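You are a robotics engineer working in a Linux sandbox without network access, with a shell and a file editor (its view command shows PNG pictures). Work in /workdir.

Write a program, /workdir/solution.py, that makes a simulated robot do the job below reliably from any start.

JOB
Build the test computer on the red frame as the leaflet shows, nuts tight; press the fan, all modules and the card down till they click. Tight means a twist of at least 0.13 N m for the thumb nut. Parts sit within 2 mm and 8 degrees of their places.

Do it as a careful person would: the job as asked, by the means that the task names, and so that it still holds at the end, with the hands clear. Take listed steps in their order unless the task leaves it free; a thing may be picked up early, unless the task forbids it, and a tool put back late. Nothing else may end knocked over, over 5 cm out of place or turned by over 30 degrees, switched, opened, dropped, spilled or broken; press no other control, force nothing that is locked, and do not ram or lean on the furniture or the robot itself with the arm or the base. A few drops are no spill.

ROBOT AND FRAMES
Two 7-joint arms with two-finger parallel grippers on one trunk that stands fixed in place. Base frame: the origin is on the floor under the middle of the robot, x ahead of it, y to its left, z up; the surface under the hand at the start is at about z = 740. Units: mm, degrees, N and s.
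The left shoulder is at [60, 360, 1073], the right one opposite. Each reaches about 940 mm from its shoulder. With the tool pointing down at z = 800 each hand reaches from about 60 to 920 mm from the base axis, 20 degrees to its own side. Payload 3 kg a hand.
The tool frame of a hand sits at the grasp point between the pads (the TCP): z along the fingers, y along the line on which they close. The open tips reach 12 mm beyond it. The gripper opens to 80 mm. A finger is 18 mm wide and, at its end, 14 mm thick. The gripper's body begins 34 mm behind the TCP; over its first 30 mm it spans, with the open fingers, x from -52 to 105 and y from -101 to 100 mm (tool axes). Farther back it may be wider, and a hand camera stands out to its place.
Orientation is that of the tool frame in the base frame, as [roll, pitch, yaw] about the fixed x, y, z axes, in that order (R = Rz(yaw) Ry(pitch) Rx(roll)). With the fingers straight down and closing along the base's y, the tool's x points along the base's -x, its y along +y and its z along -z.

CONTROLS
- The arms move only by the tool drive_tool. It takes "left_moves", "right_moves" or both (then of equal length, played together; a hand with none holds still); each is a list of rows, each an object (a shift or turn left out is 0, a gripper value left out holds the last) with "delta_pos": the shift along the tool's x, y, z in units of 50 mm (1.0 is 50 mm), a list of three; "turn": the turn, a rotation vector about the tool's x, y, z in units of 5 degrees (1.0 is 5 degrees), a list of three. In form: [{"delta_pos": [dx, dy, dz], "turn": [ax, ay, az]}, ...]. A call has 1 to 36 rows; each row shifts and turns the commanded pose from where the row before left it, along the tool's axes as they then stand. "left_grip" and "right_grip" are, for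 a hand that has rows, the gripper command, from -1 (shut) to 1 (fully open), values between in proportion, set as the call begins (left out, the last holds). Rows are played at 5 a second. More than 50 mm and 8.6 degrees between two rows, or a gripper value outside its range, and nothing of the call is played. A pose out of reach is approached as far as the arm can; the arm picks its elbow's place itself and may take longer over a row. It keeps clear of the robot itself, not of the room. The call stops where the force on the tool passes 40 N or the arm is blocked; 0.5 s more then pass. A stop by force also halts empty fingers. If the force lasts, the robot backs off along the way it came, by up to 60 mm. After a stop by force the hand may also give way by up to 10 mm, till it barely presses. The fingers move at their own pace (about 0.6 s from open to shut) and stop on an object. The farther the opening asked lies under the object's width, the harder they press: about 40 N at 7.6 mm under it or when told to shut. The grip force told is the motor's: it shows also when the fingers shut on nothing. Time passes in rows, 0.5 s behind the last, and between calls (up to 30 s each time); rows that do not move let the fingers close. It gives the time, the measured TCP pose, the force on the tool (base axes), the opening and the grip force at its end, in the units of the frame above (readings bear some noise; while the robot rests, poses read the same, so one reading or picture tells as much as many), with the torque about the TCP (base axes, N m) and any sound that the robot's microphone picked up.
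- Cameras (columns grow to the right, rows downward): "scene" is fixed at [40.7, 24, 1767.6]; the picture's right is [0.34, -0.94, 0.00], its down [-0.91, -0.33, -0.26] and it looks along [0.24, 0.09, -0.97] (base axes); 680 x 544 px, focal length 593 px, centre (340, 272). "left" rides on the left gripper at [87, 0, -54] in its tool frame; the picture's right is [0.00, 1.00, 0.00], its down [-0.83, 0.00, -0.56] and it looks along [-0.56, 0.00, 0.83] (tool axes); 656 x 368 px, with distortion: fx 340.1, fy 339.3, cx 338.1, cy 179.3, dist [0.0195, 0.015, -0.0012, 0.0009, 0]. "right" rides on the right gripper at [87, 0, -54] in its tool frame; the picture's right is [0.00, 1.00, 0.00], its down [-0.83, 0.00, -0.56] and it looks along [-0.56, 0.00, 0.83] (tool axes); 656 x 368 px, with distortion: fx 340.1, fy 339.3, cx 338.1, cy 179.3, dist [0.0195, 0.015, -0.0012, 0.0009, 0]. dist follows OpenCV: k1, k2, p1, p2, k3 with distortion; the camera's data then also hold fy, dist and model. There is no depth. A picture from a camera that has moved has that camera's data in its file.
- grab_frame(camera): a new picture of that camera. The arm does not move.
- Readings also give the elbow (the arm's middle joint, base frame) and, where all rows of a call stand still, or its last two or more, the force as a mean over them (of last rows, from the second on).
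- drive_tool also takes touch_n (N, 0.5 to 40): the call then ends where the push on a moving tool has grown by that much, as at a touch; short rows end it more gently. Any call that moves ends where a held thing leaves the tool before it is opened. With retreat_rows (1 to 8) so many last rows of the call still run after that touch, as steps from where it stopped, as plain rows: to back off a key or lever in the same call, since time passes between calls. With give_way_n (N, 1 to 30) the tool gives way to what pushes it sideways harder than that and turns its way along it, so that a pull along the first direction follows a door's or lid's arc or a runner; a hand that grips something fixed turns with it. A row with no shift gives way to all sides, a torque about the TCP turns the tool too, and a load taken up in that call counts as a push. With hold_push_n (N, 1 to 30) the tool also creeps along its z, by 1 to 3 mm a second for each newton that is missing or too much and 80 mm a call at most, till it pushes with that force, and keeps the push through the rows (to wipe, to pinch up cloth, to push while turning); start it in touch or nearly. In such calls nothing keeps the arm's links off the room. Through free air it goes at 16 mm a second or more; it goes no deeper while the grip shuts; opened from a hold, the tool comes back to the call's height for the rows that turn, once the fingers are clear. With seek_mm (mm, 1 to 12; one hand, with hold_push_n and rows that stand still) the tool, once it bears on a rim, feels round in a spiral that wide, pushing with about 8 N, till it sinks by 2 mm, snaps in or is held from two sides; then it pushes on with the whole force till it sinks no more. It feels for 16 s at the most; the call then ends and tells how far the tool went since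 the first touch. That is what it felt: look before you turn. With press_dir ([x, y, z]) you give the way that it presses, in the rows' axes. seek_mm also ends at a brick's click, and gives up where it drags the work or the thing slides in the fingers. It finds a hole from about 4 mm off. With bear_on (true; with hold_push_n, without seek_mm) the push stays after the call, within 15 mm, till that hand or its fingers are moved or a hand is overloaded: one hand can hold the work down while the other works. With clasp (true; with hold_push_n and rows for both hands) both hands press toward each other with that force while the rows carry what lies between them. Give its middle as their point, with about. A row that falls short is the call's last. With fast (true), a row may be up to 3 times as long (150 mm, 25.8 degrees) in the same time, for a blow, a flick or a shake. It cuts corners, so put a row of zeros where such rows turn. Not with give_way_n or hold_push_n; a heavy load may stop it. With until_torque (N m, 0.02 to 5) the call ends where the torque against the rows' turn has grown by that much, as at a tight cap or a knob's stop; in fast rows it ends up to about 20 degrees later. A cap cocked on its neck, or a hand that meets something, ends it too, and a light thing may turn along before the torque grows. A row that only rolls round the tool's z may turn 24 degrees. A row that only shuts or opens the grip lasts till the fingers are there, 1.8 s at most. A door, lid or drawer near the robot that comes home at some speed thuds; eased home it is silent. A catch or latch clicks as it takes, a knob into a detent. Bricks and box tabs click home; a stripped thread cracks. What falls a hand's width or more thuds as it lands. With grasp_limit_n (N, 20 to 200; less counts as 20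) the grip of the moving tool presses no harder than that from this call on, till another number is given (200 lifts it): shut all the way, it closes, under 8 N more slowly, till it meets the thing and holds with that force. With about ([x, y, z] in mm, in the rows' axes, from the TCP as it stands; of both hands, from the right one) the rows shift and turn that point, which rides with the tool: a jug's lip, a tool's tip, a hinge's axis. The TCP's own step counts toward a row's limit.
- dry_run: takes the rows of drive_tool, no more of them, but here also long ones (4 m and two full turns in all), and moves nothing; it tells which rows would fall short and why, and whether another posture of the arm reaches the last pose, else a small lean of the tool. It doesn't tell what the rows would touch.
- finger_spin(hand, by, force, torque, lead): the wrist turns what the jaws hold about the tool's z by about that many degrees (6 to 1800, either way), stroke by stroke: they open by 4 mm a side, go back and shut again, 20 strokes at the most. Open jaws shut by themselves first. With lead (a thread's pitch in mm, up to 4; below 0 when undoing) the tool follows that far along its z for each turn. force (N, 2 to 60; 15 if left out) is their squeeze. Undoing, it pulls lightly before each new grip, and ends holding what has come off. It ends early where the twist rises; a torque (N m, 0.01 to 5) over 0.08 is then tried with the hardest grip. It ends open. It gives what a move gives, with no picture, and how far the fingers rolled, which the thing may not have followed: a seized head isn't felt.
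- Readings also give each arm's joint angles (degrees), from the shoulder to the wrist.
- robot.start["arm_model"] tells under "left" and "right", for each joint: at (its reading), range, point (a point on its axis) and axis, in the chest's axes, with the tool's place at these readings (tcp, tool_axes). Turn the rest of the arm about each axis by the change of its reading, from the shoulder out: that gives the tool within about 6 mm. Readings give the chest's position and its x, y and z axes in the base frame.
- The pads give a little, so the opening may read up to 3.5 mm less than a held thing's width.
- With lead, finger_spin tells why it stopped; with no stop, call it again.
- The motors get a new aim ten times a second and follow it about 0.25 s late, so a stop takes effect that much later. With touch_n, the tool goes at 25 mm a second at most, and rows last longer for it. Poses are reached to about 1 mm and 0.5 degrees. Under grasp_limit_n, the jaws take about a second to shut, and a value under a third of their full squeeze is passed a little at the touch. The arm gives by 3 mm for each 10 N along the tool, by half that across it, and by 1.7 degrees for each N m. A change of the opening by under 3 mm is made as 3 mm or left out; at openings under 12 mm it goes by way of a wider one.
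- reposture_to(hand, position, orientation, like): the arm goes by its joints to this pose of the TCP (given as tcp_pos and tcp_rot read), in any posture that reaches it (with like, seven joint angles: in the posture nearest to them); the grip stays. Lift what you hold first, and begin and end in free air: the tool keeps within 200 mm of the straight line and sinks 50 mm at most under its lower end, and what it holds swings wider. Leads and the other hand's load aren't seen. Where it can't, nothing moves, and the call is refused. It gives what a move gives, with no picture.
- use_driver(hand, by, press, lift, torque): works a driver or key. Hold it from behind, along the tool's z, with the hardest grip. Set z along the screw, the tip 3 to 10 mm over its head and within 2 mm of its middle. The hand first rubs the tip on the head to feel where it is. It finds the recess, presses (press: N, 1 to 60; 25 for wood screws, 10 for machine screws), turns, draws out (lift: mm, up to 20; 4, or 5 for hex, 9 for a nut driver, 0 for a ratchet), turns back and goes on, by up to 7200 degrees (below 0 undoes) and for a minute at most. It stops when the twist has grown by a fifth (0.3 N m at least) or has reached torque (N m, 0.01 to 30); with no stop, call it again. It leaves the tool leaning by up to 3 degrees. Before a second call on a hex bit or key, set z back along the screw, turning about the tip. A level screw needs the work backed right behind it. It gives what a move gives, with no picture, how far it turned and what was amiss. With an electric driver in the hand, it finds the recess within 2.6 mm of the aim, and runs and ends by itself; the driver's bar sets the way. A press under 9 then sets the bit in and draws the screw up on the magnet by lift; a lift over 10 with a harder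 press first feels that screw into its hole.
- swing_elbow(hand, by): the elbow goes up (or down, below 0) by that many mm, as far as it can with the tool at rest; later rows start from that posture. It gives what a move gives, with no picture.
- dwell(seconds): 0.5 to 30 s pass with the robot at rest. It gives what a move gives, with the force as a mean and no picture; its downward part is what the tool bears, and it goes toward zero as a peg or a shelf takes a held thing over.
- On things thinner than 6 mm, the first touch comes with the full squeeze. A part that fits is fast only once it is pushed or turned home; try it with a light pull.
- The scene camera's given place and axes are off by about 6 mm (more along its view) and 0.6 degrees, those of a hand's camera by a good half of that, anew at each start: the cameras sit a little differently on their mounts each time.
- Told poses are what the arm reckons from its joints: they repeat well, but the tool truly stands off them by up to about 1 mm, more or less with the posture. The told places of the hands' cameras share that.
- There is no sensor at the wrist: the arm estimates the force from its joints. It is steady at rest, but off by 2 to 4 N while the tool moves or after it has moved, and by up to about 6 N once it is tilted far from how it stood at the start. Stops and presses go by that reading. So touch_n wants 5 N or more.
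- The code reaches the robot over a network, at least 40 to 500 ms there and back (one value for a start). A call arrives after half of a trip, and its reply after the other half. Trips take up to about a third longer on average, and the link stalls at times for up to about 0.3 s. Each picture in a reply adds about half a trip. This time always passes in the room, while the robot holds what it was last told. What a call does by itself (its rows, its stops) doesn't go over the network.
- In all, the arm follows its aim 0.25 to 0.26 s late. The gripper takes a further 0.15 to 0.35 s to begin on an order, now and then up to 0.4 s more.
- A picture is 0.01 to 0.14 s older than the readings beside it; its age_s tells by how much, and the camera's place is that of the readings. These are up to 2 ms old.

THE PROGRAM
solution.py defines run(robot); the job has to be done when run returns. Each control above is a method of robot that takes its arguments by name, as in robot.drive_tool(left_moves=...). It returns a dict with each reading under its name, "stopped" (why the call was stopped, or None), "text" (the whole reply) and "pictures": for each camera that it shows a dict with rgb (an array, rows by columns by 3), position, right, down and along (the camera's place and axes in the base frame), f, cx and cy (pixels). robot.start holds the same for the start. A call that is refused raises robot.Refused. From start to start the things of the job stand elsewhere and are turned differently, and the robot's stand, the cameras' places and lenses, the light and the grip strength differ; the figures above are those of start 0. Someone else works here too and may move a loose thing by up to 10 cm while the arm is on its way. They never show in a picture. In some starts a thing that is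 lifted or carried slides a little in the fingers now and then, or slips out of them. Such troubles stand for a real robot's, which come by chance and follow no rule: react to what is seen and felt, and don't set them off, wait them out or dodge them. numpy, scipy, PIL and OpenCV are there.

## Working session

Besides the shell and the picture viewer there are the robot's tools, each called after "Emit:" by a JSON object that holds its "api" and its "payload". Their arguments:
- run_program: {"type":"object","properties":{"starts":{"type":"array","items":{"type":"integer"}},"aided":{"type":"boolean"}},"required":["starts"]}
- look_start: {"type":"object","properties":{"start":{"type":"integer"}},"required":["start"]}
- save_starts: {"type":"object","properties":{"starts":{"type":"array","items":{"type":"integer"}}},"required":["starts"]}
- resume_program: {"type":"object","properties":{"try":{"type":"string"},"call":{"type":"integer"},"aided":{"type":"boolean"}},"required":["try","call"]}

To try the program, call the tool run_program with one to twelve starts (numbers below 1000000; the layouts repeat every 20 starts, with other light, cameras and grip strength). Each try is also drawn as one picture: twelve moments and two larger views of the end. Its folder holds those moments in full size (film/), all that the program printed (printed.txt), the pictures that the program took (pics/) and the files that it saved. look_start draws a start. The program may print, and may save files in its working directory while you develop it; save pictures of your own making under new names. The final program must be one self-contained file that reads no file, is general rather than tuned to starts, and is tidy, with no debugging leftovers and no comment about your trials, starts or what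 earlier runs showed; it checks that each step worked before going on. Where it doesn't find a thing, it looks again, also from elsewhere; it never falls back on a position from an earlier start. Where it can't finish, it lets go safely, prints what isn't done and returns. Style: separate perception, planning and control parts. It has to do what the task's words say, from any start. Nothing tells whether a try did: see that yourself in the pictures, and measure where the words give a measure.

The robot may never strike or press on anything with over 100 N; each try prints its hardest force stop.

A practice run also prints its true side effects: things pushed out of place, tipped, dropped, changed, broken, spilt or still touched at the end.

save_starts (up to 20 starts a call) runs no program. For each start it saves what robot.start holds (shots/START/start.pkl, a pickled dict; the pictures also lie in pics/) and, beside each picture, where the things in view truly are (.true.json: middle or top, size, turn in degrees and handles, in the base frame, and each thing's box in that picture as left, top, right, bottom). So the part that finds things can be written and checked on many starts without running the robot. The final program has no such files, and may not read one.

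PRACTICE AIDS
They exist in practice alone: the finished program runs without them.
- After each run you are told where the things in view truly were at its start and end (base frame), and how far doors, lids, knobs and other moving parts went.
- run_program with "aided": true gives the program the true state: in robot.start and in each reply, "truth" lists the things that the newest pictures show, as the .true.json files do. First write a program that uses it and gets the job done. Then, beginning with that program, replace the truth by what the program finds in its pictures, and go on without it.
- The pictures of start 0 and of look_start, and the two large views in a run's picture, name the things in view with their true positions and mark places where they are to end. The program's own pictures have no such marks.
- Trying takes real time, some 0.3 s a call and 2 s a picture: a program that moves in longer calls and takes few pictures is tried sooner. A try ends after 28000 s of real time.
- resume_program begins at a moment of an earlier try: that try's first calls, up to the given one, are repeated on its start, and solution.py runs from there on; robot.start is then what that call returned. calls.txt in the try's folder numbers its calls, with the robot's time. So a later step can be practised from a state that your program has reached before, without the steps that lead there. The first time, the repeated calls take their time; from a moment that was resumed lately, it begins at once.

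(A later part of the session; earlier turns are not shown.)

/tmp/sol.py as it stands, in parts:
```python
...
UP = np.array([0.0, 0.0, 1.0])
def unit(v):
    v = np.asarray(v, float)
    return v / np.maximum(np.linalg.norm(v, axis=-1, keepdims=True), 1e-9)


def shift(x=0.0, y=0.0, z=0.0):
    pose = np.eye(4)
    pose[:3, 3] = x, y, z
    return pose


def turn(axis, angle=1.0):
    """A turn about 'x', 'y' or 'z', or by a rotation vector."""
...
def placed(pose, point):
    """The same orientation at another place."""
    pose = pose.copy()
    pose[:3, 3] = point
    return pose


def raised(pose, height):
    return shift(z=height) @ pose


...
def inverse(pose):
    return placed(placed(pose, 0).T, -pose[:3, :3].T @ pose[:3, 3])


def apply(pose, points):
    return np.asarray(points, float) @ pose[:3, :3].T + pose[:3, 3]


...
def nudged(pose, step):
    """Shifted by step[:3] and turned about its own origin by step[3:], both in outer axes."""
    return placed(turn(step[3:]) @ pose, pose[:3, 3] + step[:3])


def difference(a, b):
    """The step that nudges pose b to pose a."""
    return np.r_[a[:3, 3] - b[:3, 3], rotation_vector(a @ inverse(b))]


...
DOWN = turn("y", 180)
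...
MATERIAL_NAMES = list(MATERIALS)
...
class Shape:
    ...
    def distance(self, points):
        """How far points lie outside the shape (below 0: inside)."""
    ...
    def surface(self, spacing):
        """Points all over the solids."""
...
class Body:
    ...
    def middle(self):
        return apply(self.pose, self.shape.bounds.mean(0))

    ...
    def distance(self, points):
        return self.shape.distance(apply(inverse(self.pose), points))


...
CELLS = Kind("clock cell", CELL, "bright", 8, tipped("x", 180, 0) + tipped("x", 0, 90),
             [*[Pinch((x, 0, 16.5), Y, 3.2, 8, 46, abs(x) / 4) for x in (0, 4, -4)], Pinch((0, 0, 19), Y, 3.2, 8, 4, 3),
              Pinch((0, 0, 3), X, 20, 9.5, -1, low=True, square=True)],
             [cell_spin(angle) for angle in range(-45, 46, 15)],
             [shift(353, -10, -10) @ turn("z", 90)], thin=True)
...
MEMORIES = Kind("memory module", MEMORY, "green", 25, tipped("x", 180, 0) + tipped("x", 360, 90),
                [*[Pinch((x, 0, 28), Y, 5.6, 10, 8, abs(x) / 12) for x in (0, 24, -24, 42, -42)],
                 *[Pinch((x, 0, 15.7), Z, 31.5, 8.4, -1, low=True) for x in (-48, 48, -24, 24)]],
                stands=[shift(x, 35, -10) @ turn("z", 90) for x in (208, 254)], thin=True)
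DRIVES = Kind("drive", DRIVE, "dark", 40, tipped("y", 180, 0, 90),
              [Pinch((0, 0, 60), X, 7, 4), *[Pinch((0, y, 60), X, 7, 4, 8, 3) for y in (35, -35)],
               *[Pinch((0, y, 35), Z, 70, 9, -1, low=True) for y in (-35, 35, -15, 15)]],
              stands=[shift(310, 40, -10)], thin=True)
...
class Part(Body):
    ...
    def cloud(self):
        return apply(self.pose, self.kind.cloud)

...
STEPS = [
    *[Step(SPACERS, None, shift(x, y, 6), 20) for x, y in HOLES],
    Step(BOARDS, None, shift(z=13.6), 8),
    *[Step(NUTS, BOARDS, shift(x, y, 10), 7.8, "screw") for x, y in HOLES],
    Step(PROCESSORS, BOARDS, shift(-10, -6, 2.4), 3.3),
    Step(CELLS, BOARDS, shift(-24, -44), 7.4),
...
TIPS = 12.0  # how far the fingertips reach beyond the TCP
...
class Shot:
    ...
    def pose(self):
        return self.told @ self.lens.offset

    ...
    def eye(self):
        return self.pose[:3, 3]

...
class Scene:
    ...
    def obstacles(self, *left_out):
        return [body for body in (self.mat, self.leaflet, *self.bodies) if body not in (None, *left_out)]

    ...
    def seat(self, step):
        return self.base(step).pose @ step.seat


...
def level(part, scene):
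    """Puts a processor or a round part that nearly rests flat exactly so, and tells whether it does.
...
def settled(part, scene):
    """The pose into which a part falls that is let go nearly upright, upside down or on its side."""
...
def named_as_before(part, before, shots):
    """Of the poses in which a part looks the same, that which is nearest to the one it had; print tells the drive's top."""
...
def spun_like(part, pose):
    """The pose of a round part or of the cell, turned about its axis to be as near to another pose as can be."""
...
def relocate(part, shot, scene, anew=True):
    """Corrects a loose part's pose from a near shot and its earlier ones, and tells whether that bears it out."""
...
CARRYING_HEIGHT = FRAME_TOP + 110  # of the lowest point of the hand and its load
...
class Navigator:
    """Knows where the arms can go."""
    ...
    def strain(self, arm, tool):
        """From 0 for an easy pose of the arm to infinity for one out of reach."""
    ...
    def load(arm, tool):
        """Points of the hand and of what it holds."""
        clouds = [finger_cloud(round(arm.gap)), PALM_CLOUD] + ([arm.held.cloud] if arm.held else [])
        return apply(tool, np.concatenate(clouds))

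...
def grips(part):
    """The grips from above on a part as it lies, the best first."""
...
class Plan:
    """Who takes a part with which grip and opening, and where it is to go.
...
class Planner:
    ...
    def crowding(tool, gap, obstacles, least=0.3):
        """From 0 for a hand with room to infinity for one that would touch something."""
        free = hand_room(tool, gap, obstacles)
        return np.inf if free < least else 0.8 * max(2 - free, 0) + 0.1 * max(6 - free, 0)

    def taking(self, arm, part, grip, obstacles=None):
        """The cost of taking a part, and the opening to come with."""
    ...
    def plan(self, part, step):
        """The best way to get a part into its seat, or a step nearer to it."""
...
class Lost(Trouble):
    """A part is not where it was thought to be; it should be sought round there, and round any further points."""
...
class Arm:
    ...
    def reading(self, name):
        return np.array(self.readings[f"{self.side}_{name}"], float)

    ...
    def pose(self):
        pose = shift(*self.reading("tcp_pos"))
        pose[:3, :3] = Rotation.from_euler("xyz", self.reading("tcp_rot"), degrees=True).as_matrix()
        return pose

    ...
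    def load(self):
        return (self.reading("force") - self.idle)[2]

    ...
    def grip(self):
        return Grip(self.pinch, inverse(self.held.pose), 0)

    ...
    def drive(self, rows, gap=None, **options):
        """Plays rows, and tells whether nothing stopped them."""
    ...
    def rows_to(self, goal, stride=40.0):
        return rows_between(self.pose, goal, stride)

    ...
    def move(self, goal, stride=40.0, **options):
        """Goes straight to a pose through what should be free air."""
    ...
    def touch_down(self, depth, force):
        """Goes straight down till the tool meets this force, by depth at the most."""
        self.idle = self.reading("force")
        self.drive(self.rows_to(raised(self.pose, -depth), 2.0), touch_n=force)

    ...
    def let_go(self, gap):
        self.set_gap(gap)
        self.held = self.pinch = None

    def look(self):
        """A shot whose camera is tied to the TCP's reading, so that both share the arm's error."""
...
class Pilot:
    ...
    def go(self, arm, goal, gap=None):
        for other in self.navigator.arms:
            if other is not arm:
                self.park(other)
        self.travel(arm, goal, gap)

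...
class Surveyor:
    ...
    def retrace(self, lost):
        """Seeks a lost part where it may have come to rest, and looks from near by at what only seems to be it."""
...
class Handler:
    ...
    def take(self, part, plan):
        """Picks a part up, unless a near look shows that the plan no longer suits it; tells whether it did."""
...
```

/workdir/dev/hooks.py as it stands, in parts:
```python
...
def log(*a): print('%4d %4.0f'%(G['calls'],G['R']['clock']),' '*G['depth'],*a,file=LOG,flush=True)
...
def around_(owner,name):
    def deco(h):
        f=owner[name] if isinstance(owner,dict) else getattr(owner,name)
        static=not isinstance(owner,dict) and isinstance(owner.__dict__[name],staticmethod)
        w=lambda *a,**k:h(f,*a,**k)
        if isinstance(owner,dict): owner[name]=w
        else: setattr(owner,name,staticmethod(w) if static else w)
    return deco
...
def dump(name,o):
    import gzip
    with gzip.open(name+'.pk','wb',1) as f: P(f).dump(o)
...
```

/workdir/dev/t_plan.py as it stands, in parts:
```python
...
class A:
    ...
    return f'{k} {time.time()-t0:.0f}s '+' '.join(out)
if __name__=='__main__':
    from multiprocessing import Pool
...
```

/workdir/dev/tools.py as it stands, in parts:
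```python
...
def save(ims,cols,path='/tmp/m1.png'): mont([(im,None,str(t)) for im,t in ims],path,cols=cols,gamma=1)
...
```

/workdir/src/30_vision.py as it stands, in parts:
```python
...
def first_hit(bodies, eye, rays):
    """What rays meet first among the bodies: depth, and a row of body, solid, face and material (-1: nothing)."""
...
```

```bash
cd /workdir; sed -n 1,181p src/20_shapes.py | grep -v '^\s*$' | awk '/^def first_hit/{exit} {print}' | cut -c1-150
```

```text
# ----------------------------------------------------------------------------
# Shapes: every thing is a few boxes and cylinders, each of one material
# ----------------------------------------------------------------------------
# Colour of a material: range of log(R/G), of log(B/G) and of the brightest channel,
# in a picture that is balanced so that the mat is grey at 0.45.
MATERIALS = {
    "black": ((-0.25, 0.45), (-0.25, 0.3), (0.0, 0.36)),
    "dark": ((-0.45, 0.3), (-0.25, 0.3), (0.0, 0.41)),
    "grey": ((-0.12, 0.12), (-0.15, 0.15), (0.12, 0.62)),
    "metal": ((-0.12, 0.22), (-0.3, 0.15), (0.14, 2.0)),
    "steel": ((-0.12, 0.22), (-0.3, 0.15), (0.3, 2.0)),
    "white": ((-0.08, 0.16), (-0.24, 0.1), (0.17, 2.0)),
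    "lit": ((-0.08, 0.16), (-0.24, 0.1), (0.62, 2.0)),  # white that faces up
    "hole": ((-1.0, 1.2), (-1.5, 1.0), (0.0, 0.9)),
    "red": ((0.5, 2.5), (-0.5, 0.3), (0.12, 2.0)),
    "blue": ((-1.2, -0.12), (0.2, 1.2), (0.08, 2.0)),
    "green": ((-2.0, -0.25), (-0.9, -0.05), (0.08, 2.0)),
    "gold": ((0.0, 0.55), (-3.0, -0.6), (0.12, 2.0)),
    "ring": ((0.0, 0.4), (-1.2, -0.2), (0.3, 2.0)),
}
MATERIAL_NAMES = list(MATERIALS)
WHITE, LIT, HOLE = (MATERIAL_NAMES.index(name) for name in ("white", "lit", "hole"))
SHINY = [MATERIAL_NAMES.index(name) for name in ("gold", "ring")]
def box(x, y, z, material, traced=True):
    """A box from three (low, high) ranges; a single number r stands for (-r, r).
    A solid that is not traced hides things and is in the way, but gives no edges.
    """
    ranges = [(-r, r) if np.isscalar(r) else r for r in (x, y, z)]
    return [(np.array(ranges, float).T, -1, MATERIAL_NAMES.index(material), traced)]
def around(middle, half):
    return middle - half, middle + half
def cylinder(x, y, radius, z, material, traced=True):
    (corners, _, colour, _), = box(around(x, radius), around(y, radius), z, material)
    return [(corners, 2, colour, traced)]
def socket(x, y, half_x, half_y, z, material, wall=2.0):
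    """An open box with thin walls."""
    inner_x, inner_y = half_x - wall, half_y - wall
    return (box(around(x, half_x), around(y, half_y), z, material)
            + box(around(x, inner_x), around(y, inner_y), (z[1] - 0.5, z[1] + 0.02), "hole", False))
class Shape:
    def __init__(self, *solids):
        solids = [solid for group in solids for solid in group]
        self.low, self.high = np.array([solid[0] for solid in solids]).transpose(1, 0, 2)
        self.axis, self.material, self.traced = (np.array([solid[i] for solid in solids]) for i in (1, 2, 3))
        self.bounds = np.array([self.low.min(0), self.high.max(0)])
        self.radius = float(np.linalg.norm(self.bounds[1] - self.bounds[0]) / 2)
        self._edges = self._fixed_edges()
    def _fixed_edges(self, spacing=1.5):
        """Points on box edges and cylinder rims: solid, place within it (0 to 1), tangent, crowd.
        The crowd is the number of neighbours that share a point's error in the model.
        """
        rows = [np.zeros((0, 8))]
        for i in np.flatnonzero(self.traced):
            size = self.high[i] - self.low[i]
            if self.axis[i] < 0:
                for a in np.flatnonzero(size > 1.3):
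                    count, end = max(int(min(size[a] / spacing, 8 + size[a] / 4)), 1), min(1 / size[a], 0.5)
                    for corner in itertools.product((0, 1), repeat=2):
                        place = np.insert(np.tile(corner, (count, 1)).astype(float), a,
                                          np.linspace(end, 1 - end, count), axis=1)
                        rows.append(np.c_[np.full(count, i), place, np.tile(np.eye(3)[a], (count, 1)),
                                          np.full(count, count * min(1, 40 / size[a]))])
            else:
                a = self.axis[i]
                count = int(max(14, np.pi * size[a - 1] / spacing))
                phase = np.arange(count) * 2 * np.pi / count
                ring = np.c_[np.cos(phase), np.sin(phase)]
                for end in (0, 1):
                    rows.append(np.c_[np.full(count, i), np.insert(ring / 2 + 0.5, a, end, axis=1),
                                      np.insert(ring[:, ::-1] * (-1, 1), a, 0, axis=1), np.full(count, count / 6)])
        return np.concatenate(rows)
    def edges(self, eye):
        """All edge points, with the outlines of cylinders as they are seen from the eye."""
        rows = [self._edges]
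        for i in np.flatnonzero(self.traced & (self.axis >= 0)):
            a, size = self.axis[i], self.high[i] - self.low[i]
            to_eye = np.delete(eye - (self.low[i] + self.high[i]) / 2, a)
            near = size[a - 1] / 2 / max(np.linalg.norm(to_eye), 1e-6)
            if size[a] > 2.5 and near < 0.8:
                count = int(size[a] / 1.2)
                along = np.linspace(0.8 / size[a], 1 - 0.8 / size[a], count)
                for side in (-1, 1):
                    phase = np.arctan2(to_eye[1], to_eye[0]) + side * np.arccos(near)
                    ring = np.tile([np.cos(phase), np.sin(phase)], (count, 1))
                    rows.append(np.c_[np.full(count, i), np.insert(ring / 2 + 0.5, a, along, axis=1),
                                      np.tile(np.eye(3)[a], (count, 1)), np.full(count, count)])
        rows = np.concatenate(rows)
        solid = rows[:, 0].astype(int)
        return self.low[solid] + rows[:, 1:4] * (self.high - self.low)[solid], rows[:, 4:7], rows[:, [0, 1, 2, 3, 7]]
    def cast(self, eye, rays):
        """For rays eye + t * ray: the first t that hits, the solid and the face's axis."""
        rays = np.where(np.abs(rays) < 1e-9, 1e-9, rays)
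        first, second = (self.low - eye) / rays[:, None], (self.high - eye) / rays[:, None]
        near, far = np.minimum(first, second), np.maximum(first, second)
        face, enter, leave = near.argmax(2), near.max(2), far.min(2)
        for i in np.flatnonzero(self.axis >= 0):
            a = self.axis[i]
            start = np.delete(eye - (self.low[i] + self.high[i]) / 2, a)
            flat = np.delete(rays, a, axis=1)
            square, half = (flat ** 2).sum(1), flat @ start
            gap = half ** 2 - square * (start @ start - ((self.high[i] - self.low[i])[a - 1] / 2) ** 2)
            root = np.sqrt(np.maximum(gap, 0))
            side = (-half - root) / square
            face[:, i] = np.where(side > near[:, i, a], 3, a)
            enter[:, i] = np.maximum(side, near[:, i, a])
            leave[:, i] = np.where(gap > 0, np.minimum((root - half) / square, far[:, i, a]), -1)
        enter = np.where((enter < leave) & (enter > 0), enter, np.inf)
        solid, rows = enter.argmin(1), np.arange(len(rays))
        return enter[rows, solid], solid, face[rows, solid]
    def distance(self, points):
        """How far points lie outside the shape (below 0: inside)."""
        offset = np.abs(points[:, None] - (self.low + self.high) / 2)
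        half = (self.high - self.low) / 2
        over = offset - half
        for i in np.flatnonzero(self.axis >= 0):
            across = [k for k in range(3) if k != self.axis[i]]
            over[:, i, across[0]] = np.linalg.norm(offset[:, i, across], axis=1) - half[i, across[0]]
            over[:, i, across[1]] = -1e3
        return (np.linalg.norm(np.maximum(over, 0), axis=2) + np.minimum(over.max(2), 0)).min(1)
    def skin(self):
        """Points spread evenly over the outside, as seen from the middle, with their normals and materials."""
        random, middle, hits = np.random.default_rng(0), self.bounds.mean(0), []
        for direction in unit(random.normal(size=(200, 3))):
            eye = middle + 1e4 * direction
            rays = middle + np.cross(direction, random.uniform(-self.radius, self.radius, (60, 3))) - eye
            depth, solid, _ = self.cast(eye, rays)
            hits += [(*eye + t * ray, i) for t, ray, i in zip(depth, rays, solid) if t < np.inf]
        hits = random.permutation(hits)[:240]
        points = hits[:, :3]
        normals = unit(np.transpose([self.distance(points + step) - self.distance(points - step) for step in 0.01 * np.eye(3)]))
        return points - middle, normals, self.material[hits[:, 3].astype(int)]
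    def surface(self, spacing):
        """Points all over the solids."""
        clouds = []
        for low, high, a in zip(self.low, self.high, self.axis):
            counts = np.maximum(np.ceil((high - low) / spacing).astype(int) + 1, 2 if a < 0 else 3)
            grid = np.stack(np.meshgrid(*[np.linspace(-1, 1, n) for n in counts]), -1).reshape(-1, 3)
            grid = grid[np.abs(grid).max(1) > 0.999]
            if a >= 0:
                across = [k for k in range(3) if k != a]
                flat = grid[:, across]
                grid[:, across] = unit(flat) * np.abs(flat).max(1, keepdims=True)
            clouds.append((low + high) / 2 + grid * (high - low) / 2)
        return np.concatenate(clouds)
class Body:
    """A shape at a pose in the base frame."""
    def __init__(self, shape, pose):
        self.shape, self.pose = shape, pose
    @property
    def middle(self):
        return apply(self.pose, self.shape.bounds.mean(0))
    def cast(self, eye, rays):
        return self.shape.cast(apply(inverse(self.pose), eye), rays @ self.pose[:3, :3])
    def distance(self, points):
        return self.shape.distance(apply(inverse(self.pose), points))
```

```bash
cd /workdir; cat > dev/fall.py <<'E'
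"""a crude rigid-body drop simulation, to get plausible rest poses for testing the planner"""
from t_plan import *
from scipy.ndimage import map_coordinates
H=1.25
class Field:
    def __init__(s,sc,skip=None):
        s.T=sc.mat.pose;s.lo=np.array([-480,-260,-24.]);n=np.ceil((np.array([470,240,110])-s.lo)/H).astype(int);s.n=n
        s.D=np.full(n,4,np.float32);s.D[:]=np.minimum(s.lo[2]+H*np.arange(n[2])+18,4)
        for b in [sc.mat,*sc.bodies]:
            if b is skip: continue
            P=inverse(s.T)@b.pose;S=b.shape
            for i in range(len(S.low)):
                if b is sc.mat and i: continue
                c=apply(P,list(itertools.product(*np.c_[S.low[i],S.high[i]])));a=np.clip(((c.min(0)-4-s.lo)/H).astype(int),0,n);z=np.clip(((c.max(0)+5-s.lo)/H).astype(int),0,n)
                g=np.stack(np.meshgrid(*[np.arange(a[k],z[k]) for k in range(3)],indexing='ij'),-1)*H+s.lo
                if not g.size: continue
                one=object.__new__(Shape);one.low,one.high,one.axis=S.low[i:i+1].copy(),S.high[i:i+1],S.axis[i:i+1]
                if b is sc.mat or b is sc.holders: one.low[0,2]-=20
                if b is sc.frame and i==0: one.low[0,2]=-30
                d=one.distance(apply(inverse(P),g.reshape(-1,3))).reshape(g.shape[:3]);sl=tuple(slice(a[k],z[k]) for k in range(3));s.D[sl]=np.minimum(s.D[sl],d)
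    def at(s,p): return map_coordinates(s.D,((p-s.lo)/H).T,order=1,mode='nearest')
    def near(s,p):
        i=np.clip(((p-s.lo)/H+0.5).astype(int),0,s.n-1);return s.D[i[...,0],i[...,1],i[...,2]]
def fall(F,kind,poses,vel,rng,mu=0.6,T=0.9):
    S=kind.shape;g=rng.uniform(*S.bounds,(20000,3));g=g[S.distance(g)<0];com=g.mean(0);r=g-com;I=np.eye(3)*(r**2).sum(1).mean()-r.T@r/len(r);Ii=np.linalg.inv(I)
    c=S.surface(max(S.radius/11,2.5));c=c[S.distance(c)>-0.3]-com
    P=inverse(F.T)@np.array(poses);R=P[:,:3,:3].copy();x=P[:,:3,3]+R@com;v=np.array(vel)@F.T[:3,:3];B=len(x);w=rng.normal(size=(B,3))*2.5;dt=3e-4
    for it in range(int(T/dt)):
        rr=c@R.transpose(0,2,1);p=rr+x[:,None];b,j=np.nonzero(F.near(p)<1.0);v[:,2]-=9810*dt
        if len(b):
            q=p[b,j];d=F.at(q);k=d<0;b,j,q,d=b[k],j[k],q[k],d[k]
        if len(b):
            n=unit(np.stack([F.at(q+e)-F.at(q-e) for e in 0.4*np.eye(3)],1));a=rr[b,j];cnt=np.bincount(b,minlength=B)[b];Iw=(R@Ii@R.transpose(0,2,1))[b]
            u=v[b]+np.cross(w[b],a);un=(u*n).sum(1);ut=u-un[:,None]*n;t=unit(ut)
            mass=lambda e:1/(1+(np.cross(a,e)*np.einsum('nij,nj->ni',Iw,np.cross(a,e))).sum(1))
            jn=np.maximum(mass(n)*(0.35*(-un)+60*np.minimum(-d,1.5)),0)/cnt;jt=np.minimum(mu*jn,0.7*mass(t)*np.linalg.norm(ut,axis=1)/cnt)
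            J=jn[:,None]*n-jt[:,None]*t;np.add.at(v,b,J);np.add.at(w,b,np.einsum('nij,nj->ni',Iw,np.cross(a,J)))
            touching=np.bincount(b,minlength=B)>0;w[touching]*=1-dt*(8 if kind.round or kind is CELLS else 2)
        x+=v*dt;R=Rotation.from_rotvec(w*dt).as_matrix()@R
    P[:,:3,:3]=R;P[:,:3,3]=x-R@com;return F.T@P
RUNS=['055_start410','055_start418','055_start415','055_start413','055_start404','055_start408']
def setup(run,i):
    _,_,sc,_,_=load(f'{run}/state{i:02d}');st=pickle.load(open(f'/workdir/runs/{run}/start.pkl','rb'))
    arms=[A(s,st) for s in ('right','left')];return sc,Planner(Navigator(sc,arms))
def make(a):
    run,i=a;rng=np.random.default_rng(i);step=STEPS[i]
    if not os.path.exists(f'/workdir/runs/{run}/state{i:02d}.pk'): return []
    sc,pl=setup(run,i);ps=[p for p in sc.loose if p.kind is step.kind]
    if not ps: return []
    part=ps[0];F=Field(sc,part);poses,vel=[],[];seat=sc.seat(step)
    for _ in range(8):
        f=np.clip(rng.uniform(-0.3,1.15),0,1);p=nudged(part.pose,difference(seat,part.pose)*(f,f,0,0,0,0));p=placed(turn('z',rng.normal()*12*(f>0))@p,p[:3,3]+np.r_[rng.normal(size=2)*(1+20*np.sin(f*np.pi)),0])
        q=Part(step.kind,p);h=CARRYING_HEIGHT-q.cloud[:,2].min();poses.append(raised(p,h*(1 if 0<f<1 else rng.uniform(0.6,1))));vel.append(unit(seat[:3,3]-part.pose[:3,3])*(1,1,0)*250*np.sin(f*np.pi))
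    return [(run,i,sc.loose.index(part),p) for p in fall(F,step.kind,poses,vel,rng)]
if __name__=='__main__':
    from multiprocessing import Pool
    out=sum(Pool(2).map(make,[(r,i) for i in (2,4,7,9,10,11,12,13,14,15,16,17) for r in RUNS],1),[]);pickle.dump(out,open('/tmp/falls.pkl','wb'))
    for i in sorted({o[1] for o in out}): print(STEPS[i].kind.name,sorted(int(Part(STEPS[i].kind,o[3]).tilt) for o in out if o[1]==i))
E
time dev/py dev/fall.py
```

```text
spacer [0, 0, 0, 0, 0, 0, 0, 0, 0, 33, 78, 89, 89, 89, 89, 89, 89, 89, 89, 89, 89, 89, 89, 89, 89, 89, 89, 89, 89, 89, 89, 89, 89, 90, 90, 90, 90, 100, 104, 105, 123, 179, 179, 179, 179, 179, 179, 179]
board [0, 0, 0, 0, 0, 0, 0, 0, 0, 0, 0, 0, 0, 0, 0, 0, 0, 0, 1, 1, 2, 2, 2, 2, 2, 2, 2, 2, 3, 3, 3, 3, 4, 4, 4, 4, 4, 4, 4, 5, 5, 6, 6, 6, 6, 7, 10, 11]
thumb nut [0, 0, 0, 0, 0, 0, 0, 0, 0, 0, 0, 0, 33, 44, 44, 44, 44, 44, 44, 44, 44, 89, 89, 89, 89, 89, 89, 89, 89, 89, 89, 89, 89, 89, 89, 90, 90, 159, 175, 179, 179, 179, 179, 179, 179, 179, 179, 179]
processor [0, 0, 0, 0, 0, 0, 0, 0, 0, 0, 0, 0, 0, 0, 0, 0, 0, 0, 0, 0, 0, 1, 1, 1, 1, 1, 1, 4, 6, 8, 9, 11, 13, 26, 29, 38, 50, 52, 64, 68, 147, 147, 158, 165, 166, 167, 167, 173]
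clock cell [35, 43, 62, 69, 84, 87, 87, 88, 89, 89, 89, 89, 89, 90, 90, 90, 90, 90, 90, 90, 90, 90, 90, 90, 90, 90, 90, 90, 105, 105, 106, 108, 108, 108, 110, 114, 114, 114, 123, 123, 123, 123, 125, 125, 125, 126, 134, 134]
heat sink [0, 0, 0, 0, 0, 0, 0, 0, 0, 0, 0, 0, 0, 0, 0, 0, 0, 0, 0, 0, 0, 0, 0, 0, 0, 0, 0, 8, 8, 9, 10, 13, 13, 17, 18, 20, 21, 33, 37, 44, 55, 89, 90, 163, 164, 169, 179, 179]
fan [0, 0, 0, 0, 0, 0, 0, 0, 0, 0, 0, 0, 0, 0, 0, 0, 0, 0, 0, 0, 0, 0, 0, 0, 0, 0, 0, 0, 0, 0, 0, 0, 0, 0, 8, 10, 18, 24, 28, 28, 37, 40, 41, 48, 89, 90, 90, 154]
memory module [39, 58, 63, 71, 74, 74, 74, 74, 74, 77, 78, 79, 81, 83, 83, 83, 83, 83, 83, 84, 84, 84, 85, 90, 90, 90, 90, 90, 90, 91, 94, 95, 96, 100, 100, 101, 101, 101, 102, 103, 106, 108, 115, 115, 115, 116, 122, 162]
memory module [25, 33, 36, 44, 61, 70, 73, 77, 89, 89, 89, 89, 89, 89, 89, 89, 89, 89, 89, 89, 89, 89, 89, 89, 89, 89, 89, 89, 89, 90, 90, 90, 91, 101, 101, 102, 102, 102, 106, 119, 124, 130, 132, 143, 144, 144, 145, 145]
drive [3, 65, 65, 66, 68, 72, 73, 73, 76, 84, 84, 84, 84, 85, 85, 85, 85, 89, 89, 89, 90, 90, 90, 101]
card [25, 48, 66, 71, 71, 75, 76, 76, 77, 83, 89, 89, 89, 89, 89, 90, 90, 97, 100, 107, 110, 111, 117, 121]
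power module [0, 2, 52, 60, 69, 69, 72, 85, 88, 88, 89, 89, 101, 101, 103, 105, 106, 108, 111, 113, 114, 116, 117, 125]
real	2m5.936s
user	3m52.842s
sys	0m13.207s
```

```bash
cd /workdir; cat > dev/t_fall.py <<'E'
"""t_fall.py [step numbers] : plans for the fallen parts; results in /tmp/fallres.pkl"""
from fall import *
def follow(pl,sc,part,step):
    s=''
    for _ in range(5):
        P=pl.plan(part,step)
        if P.cost==np.inf and hasattr(sol,'Freer'):
            r=more(pl,sc,part,step)
            if r: s+=r;continue
        if P.cost==np.inf: return s+'X'
        if P.meeting is not None: return s+'H'
        if P.rest is None: return s+'D'
        s+='s';part.pose=settled(Part(part.kind,P.rest),sc)
    return s+'X'
def job(a):
    n,(run,i,k,pose)=a;sc,pl=setup(run,i);part=sc.loose[k];old=part.pose;part.pose=pose;t=time.time()
    if part.kind.round: level(part,sc)
    if part.kind is CELLS: part.pose=spun_like(part,old)
    elif not part.kind.round and part.kind is not DRIVES: part.pose=named_as_before(part,old,[])
    p=apply(inverse(sc.mat.pose),part.middle);tilt=part.tilt
    return n,i,follow(pl,sc,part,STEPS[i]),time.time()-t,p,tilt
if os.path.exists('/workdir/dev/t_more.py'): exec(open('/workdir/dev/t_more.py').read())
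if __name__=='__main__':
    from multiprocessing import Pool
    import collections
    cv2.setNumThreads(1);L=list(enumerate(pickle.load(open('/tmp/falls.pkl','rb'))));args=[a for a in sys.argv[1:] if a!='failed']
    res=pickle.load(open('/tmp/fallres.pkl','rb')) if os.path.exists('/tmp/fallres.pkl') else {}
    if args: L=[l for l in L if str(l[1][1]) in args]
    if 'failed' in sys.argv: L=[l for l in L if res[l[0]][2][-1]=='X' or set(res[l[0]][2])-set('sHD')]
    for r in Pool(2).imap_unordered(job,L): res[r[0]]=r
    pickle.dump(res,open('/tmp/fallres.pkl','wb'))
    for i in sorted({l[1][1] for l in L}):
        R=[r for r in res.values() if r[1]==i];print(i,STEPS[i].kind.name,dict(collections.Counter(r[2] for r in R)),'fail %d/%d'%(sum(r[2][-1]=='X' for r in R),len(R)),'t max %.0f'%max(r[3] for r in R))
E
rm -f /tmp/fallres.pkl; time dev/py dev/t_fall.py
```

```text
Still running in the background as job /tmp/bash_jobs.1000/d5deb6395eaf (pid 18194).
```

```bash
cat /tmp/bash_jobs.1000/d5deb6395eaf/stdout; ps aux | grep t_fall | head -4; sed -n '/^def first_hit/,$p' /workdir/src/20_shapes.py
```

```text
2 spacer {'D': 15, 'sD': 28, 'ssD': 4, 'X': 1} fail 1/48 t max 32
4 board {'D': 47, 'X': 1} fail 1/48 t max 1
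7 thumb nut {'D': 21, 'ssD': 21, 'X': 2, 'sssD': 1, 'sD': 3} fail 2/48 t max 27
9 processor {'X': 20, 'D': 15, 'sD': 13} fail 20/48 t max 118
10 clock cell {'X': 37, 'H': 11} fail 37/48 t max 10
11 heat sink {'D': 38, 'X': 10} fail 10/48 t max 2
12 fan {'D': 40, 'sD': 2, 'X': 6} fail 6/48 t max 4
13 memory module {'H': 44, 'X': 4} fail 4/48 t max 18
14 memory module {'H': 16, 'X': 31, 'D': 1} fail 31/48 t max 19
15 drive {'X': 2, 'sH': 2, 'H': 19, 'D': 1} fail 2/24 t max 27
16 card {'H': 23, 'sH': 1} fail 0/24 t max 28
17 power module {'X': 5, 'H': 12, 'D': 2, 'sH': 5} fail 5/24 t max 18
agent    18428  0.0  0.0   4320  2696 ?        S    21:18   0:00 grep t_fall
```

```bash
cd /workdir; grep -n "def first_hit" -A24 src/30_vision.py | head -40; cat > dev/t_show.py <<'E'
"""t_show.py steps... | n=1,2,3 : draws failing falls"""
from fall import *
def render(sc,part,extra=(),size=(236,190),span=None):
    span=span or 55+1.0*part.shape.radius;M=sc.mat.pose[:3,:3];d=M@unit([0.25,0.5,-1]);eye=part.middle-d*1500;r=unit(np.cross(d,UP));dn=np.cross(d,r)
    u,v=np.meshgrid(np.linspace(-1,1,size[0])*span/1500,np.linspace(-1,1,size[1])*span/1500*size[1]/size[0]);rays=(d+u[...,None]*r+v[...,None]*dn).reshape(-1,3)
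    bodies=[part,*extra,sc.mat,*[b for b in sc.bodies if b is not part]];t,w=first_hit(bodies,eye,rays);w=w.astype(int)
    col=dict(black=(60,60,60),dark=(70,70,80),grey=(130,130,130),metal=(200,200,200),steel=(210,210,210),white=(240,240,240),lit=(255,255,255),hole=(190,160,110),red=(200,70,60),blue=(60,90,170),green=(60,170,90),gold=(220,180,50),ring=(220,180,50))
    im=np.array([col[n] for n in MATERIAL_NAMES],float)[w[:,3]]*np.array([.62,.78,1,.7])[w[:,2]][:,None];im[w[:,0]==0]=im[w[:,0]==0]*0.65+np.array([90,0,90])*1.0
    return im.reshape(size[1],size[0],3).clip(0,255).astype('uint8')
if __name__=='__main__':
    L=pickle.load(open('/tmp/falls.pkl','rb'));res=pickle.load(open('/tmp/fallres.pkl','rb'));ims=[]
    for n,r in sorted(res.items()):
        if str(r[1]) in sys.argv[1:] and r[2][-1]=='X':
            run,i,k,pose=L[n];sc,pl=setup(run,i);p=sc.loose[k];p.pose=pose;ims.append((render(sc,p),'%d s%d t%d sl%d %s'%(n,i,p.tilt,p.slope,r[2])))
    print(len(ims));save(ims[:48] if len(ims)<=48 else [ims[int(i)] for i in np.linspace(0,len(ims)-1,48)],8)
E
dev/py dev/t_show.py 13 14 15 17 2 7 4
```

```text
102:def first_hit(bodies, eye, rays):
103-    """What rays meet first among the bodies: depth, and a row of body, solid, face and material (-1: nothing)."""
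104-    depth, what = np.full(len(rays), np.inf), np.full((len(rays), 4), -1)
105-    direction = unit(rays)
106-    for number, body in enumerate(bodies):
107-        to_body = body.middle - eye
108-        rows = np.flatnonzero(to_body @ to_body - (direction @ to_body) ** 2 < body.shape.radius ** 2)
109-        if len(rows):
110-            distance, solid, face = body.cast(eye, rays[rows])
111-            nearer = distance < depth[rows]
112-            depth[rows[nearer]] = distance[nearer]
113-            what[rows[nearer]] = np.c_[np.full(len(rows), number), solid, face, body.shape.material[solid]][nearer]
114-    return depth, what
115-
116-
117-class Trace:
118-    """The edges of a body that one shot should show, and where the picture has them."""
119-
120-    def __init__(self, shot, body, others):
121-        self.shot, self.body = shot, body
122-        eye, scene = shot.eye, [body] + [other for other in others if other is not body]
123-        local, tangent, source = body.shape.edges(apply(inverse(body.pose), eye))
124-        rays = apply(body.pose, local) - eye
125-        across = np.cross(rays, tangent @ body.pose[:3, :3].T)
126-        length = np.linalg.norm(rays, axis=1)
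46
```

View /tmp/m1.png

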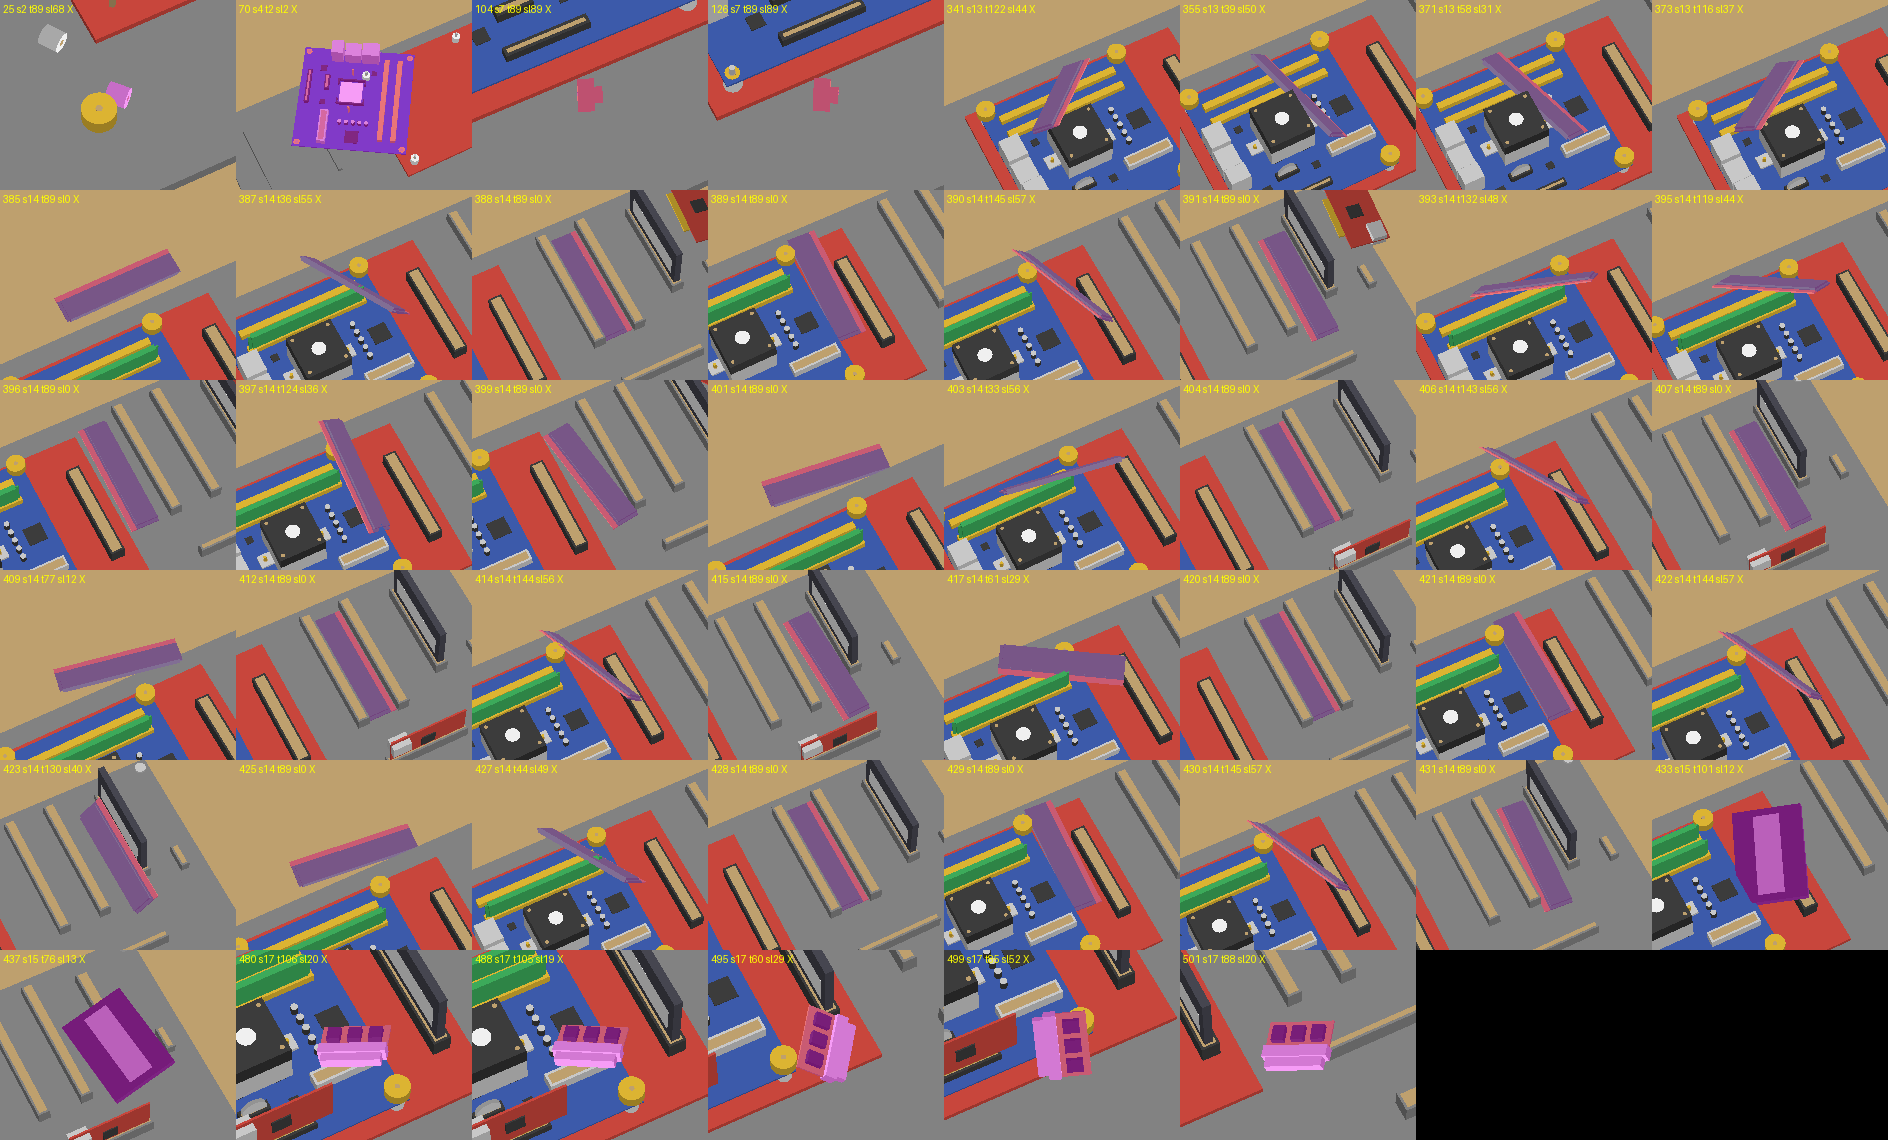

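```bash
cd /workdir; dev/py dev/t_show.py 9 10 11 12
```

```text
73
```

View /tmp/m1.png

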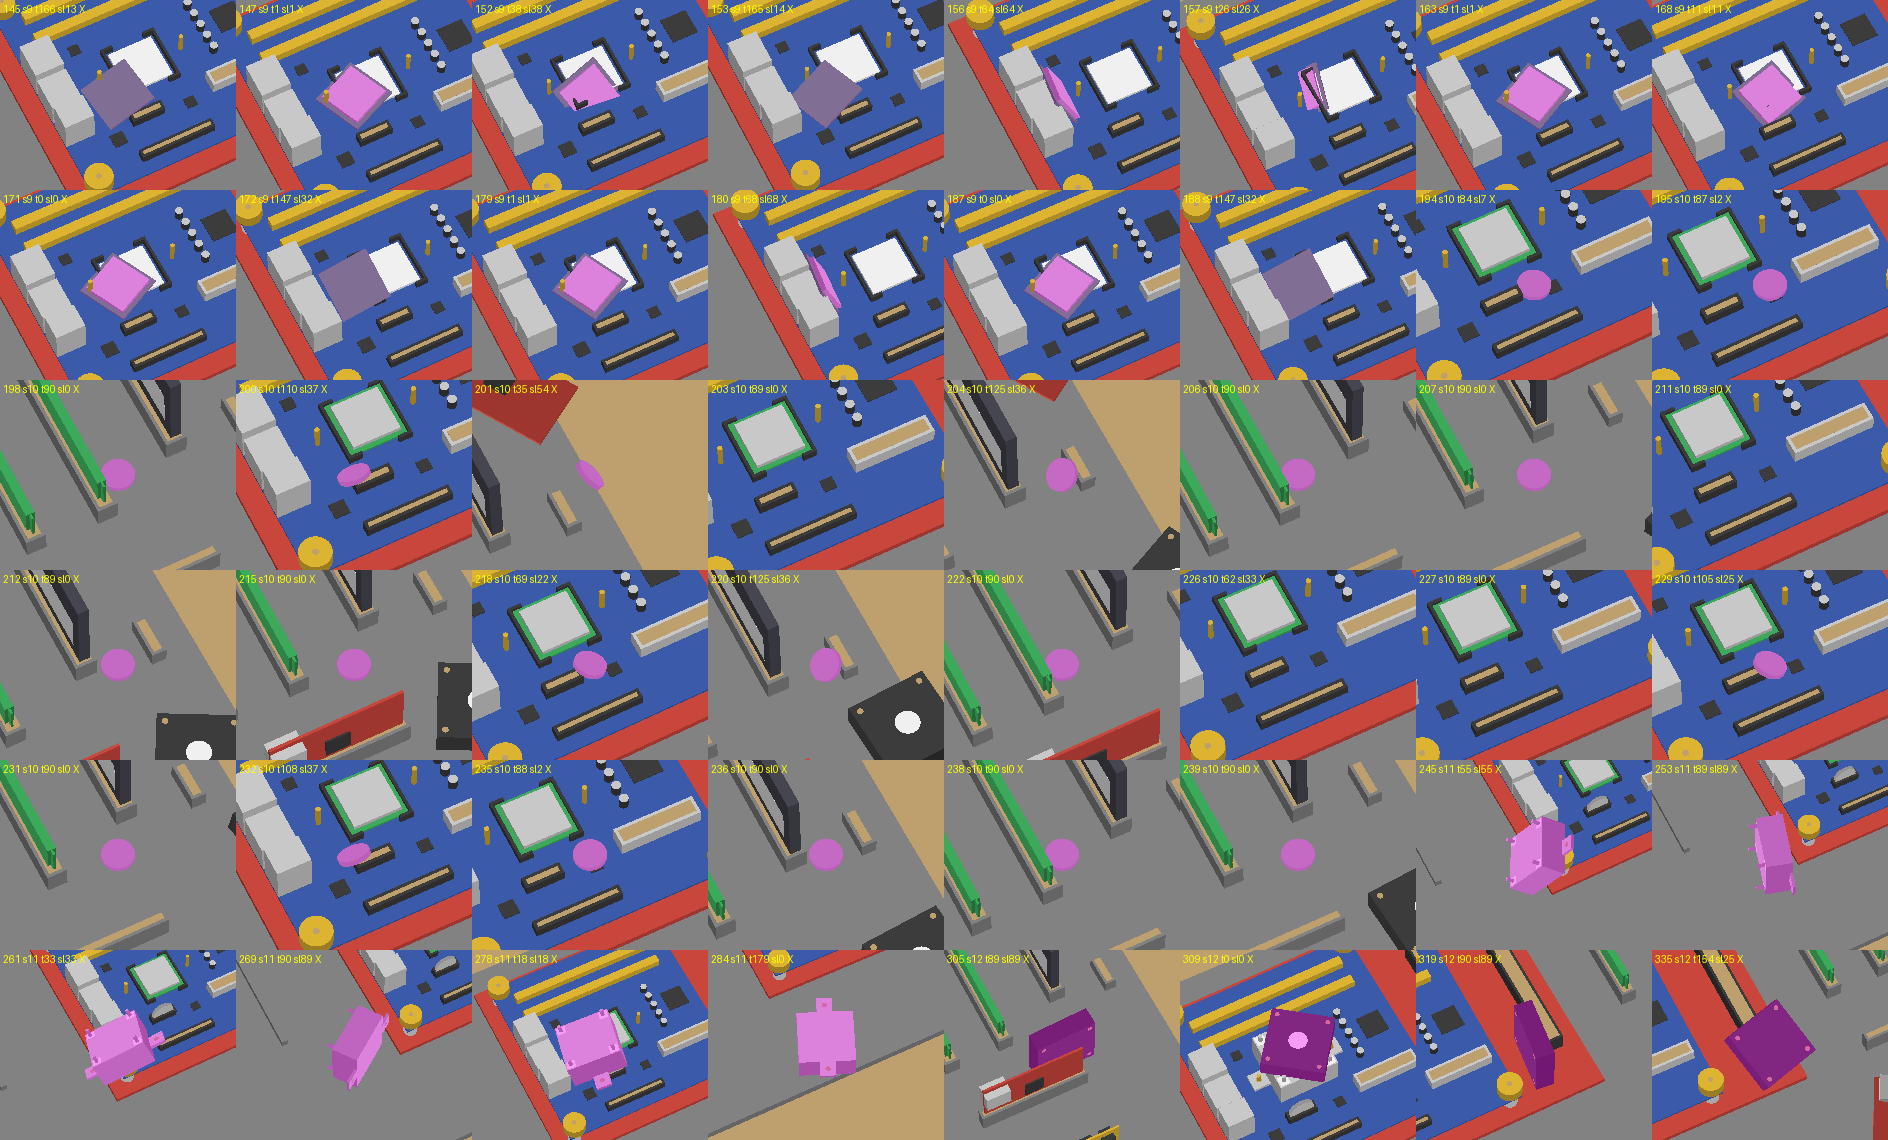

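```bash
cd /workdir; cat > dev/x_drag.py <<'E'
def tr(name): return [(np.array(t['centre']),t['tilt'],t['yaw']) for t in G['R'].get('truth') or [] if name in t['name']]
@around_(Builder,'do')
def _(f,s,step):
    G['step']=step;sc=s.scene
    try:
        for kind,name,i,at,yaw in ((MEMORIES,'memory',13,(231,35),0),(CELLS,'cell',10,(200,-120),0)):
            part=min((p for p in sc.loose if p.kind is kind),key=lambda p:apply(inverse(sc.mat.pose),p.middle)[0])
            best=min(((c,a,g,o) for g in grips(part)[:80] for a in s.arms[:1] for c,o in [s.planner.taking(a,part,g)]),key=lambda e:e[0])
            arm=best[1];s.handler.take(part,Plan(*best))
            goal=shift(*(apply(sc.mat.pose,(at[0]-11*(kind is MEMORIES),at[1],0))-part.middle)*(1,1,0))@part.pose
            s.pilot.go(arm,raised(goal@arm.grip.pose,45));arm.move(raised(goal@arm.grip.pose,1.5),stride=8)
            p=Part(kind,goal);arm.let_go(14);arm.move(raised(arm.pose,6));arm.move(shift(*sc.mat.pose[:3,0]*16)@arm.pose,stride=4);arm.move(raised(arm.pose,40))
            s.surveyor.retrace(Lost('',p));part=min((q for q in sc.loose if q.kind is kind),key=lambda q:np.linalg.norm(q.middle-p.middle))
            log('lies',part.middle,part.slope,tr(name))
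            for force,way in ((5,(0,-40,0)),(8,(0,40,0)),(3,(0,-30,0))):
                top=np.r_[part.middle[:2],part.cloud[:,2].max()]
                tool=min((placed(turn('z',y)@DOWN,top+TIPS*UP) for y in (90,-90,0,180)),key=lambda t:s.planner.strain(arm,t)+s.planner.crowding(t,0,sc.obstacles(part)))
                s.pilot.go(arm,raised(tool,30),0);arm.look();a=tr(name);arm.move(raised(tool,6));arm.touch_down(10,5);z=arm.pose[:3,3];c=G['R']['clock']
                d=sc.mat.pose[:3,:3]@way
                r=arm.drive([{}]+arm.rows_to(shift(*d)@arm.pose,4),hold_push_n=force,press_dir=(-UP@arm.pose[:3,:3]).tolist())
                log('drag',force,r,'touch',z-tool[:3,3],'moved',arm.pose[:3,3]-z,'F',arm.reading('force'),'t',G['R']['clock']-c)
                arm.move(raised(arm.pose,40));sh=arm.look();part.pose=shift(*d)@part.pose;part.shots=[];relocate(part,sh,sc);log('   true',a,'->',tr(name))
    except Exception: log(traceback.format_exc())
    raise SystemExit
E
dev/mk DUMP=0 EXTRA=dev/x_drag.py
```

```text
(no output)
```

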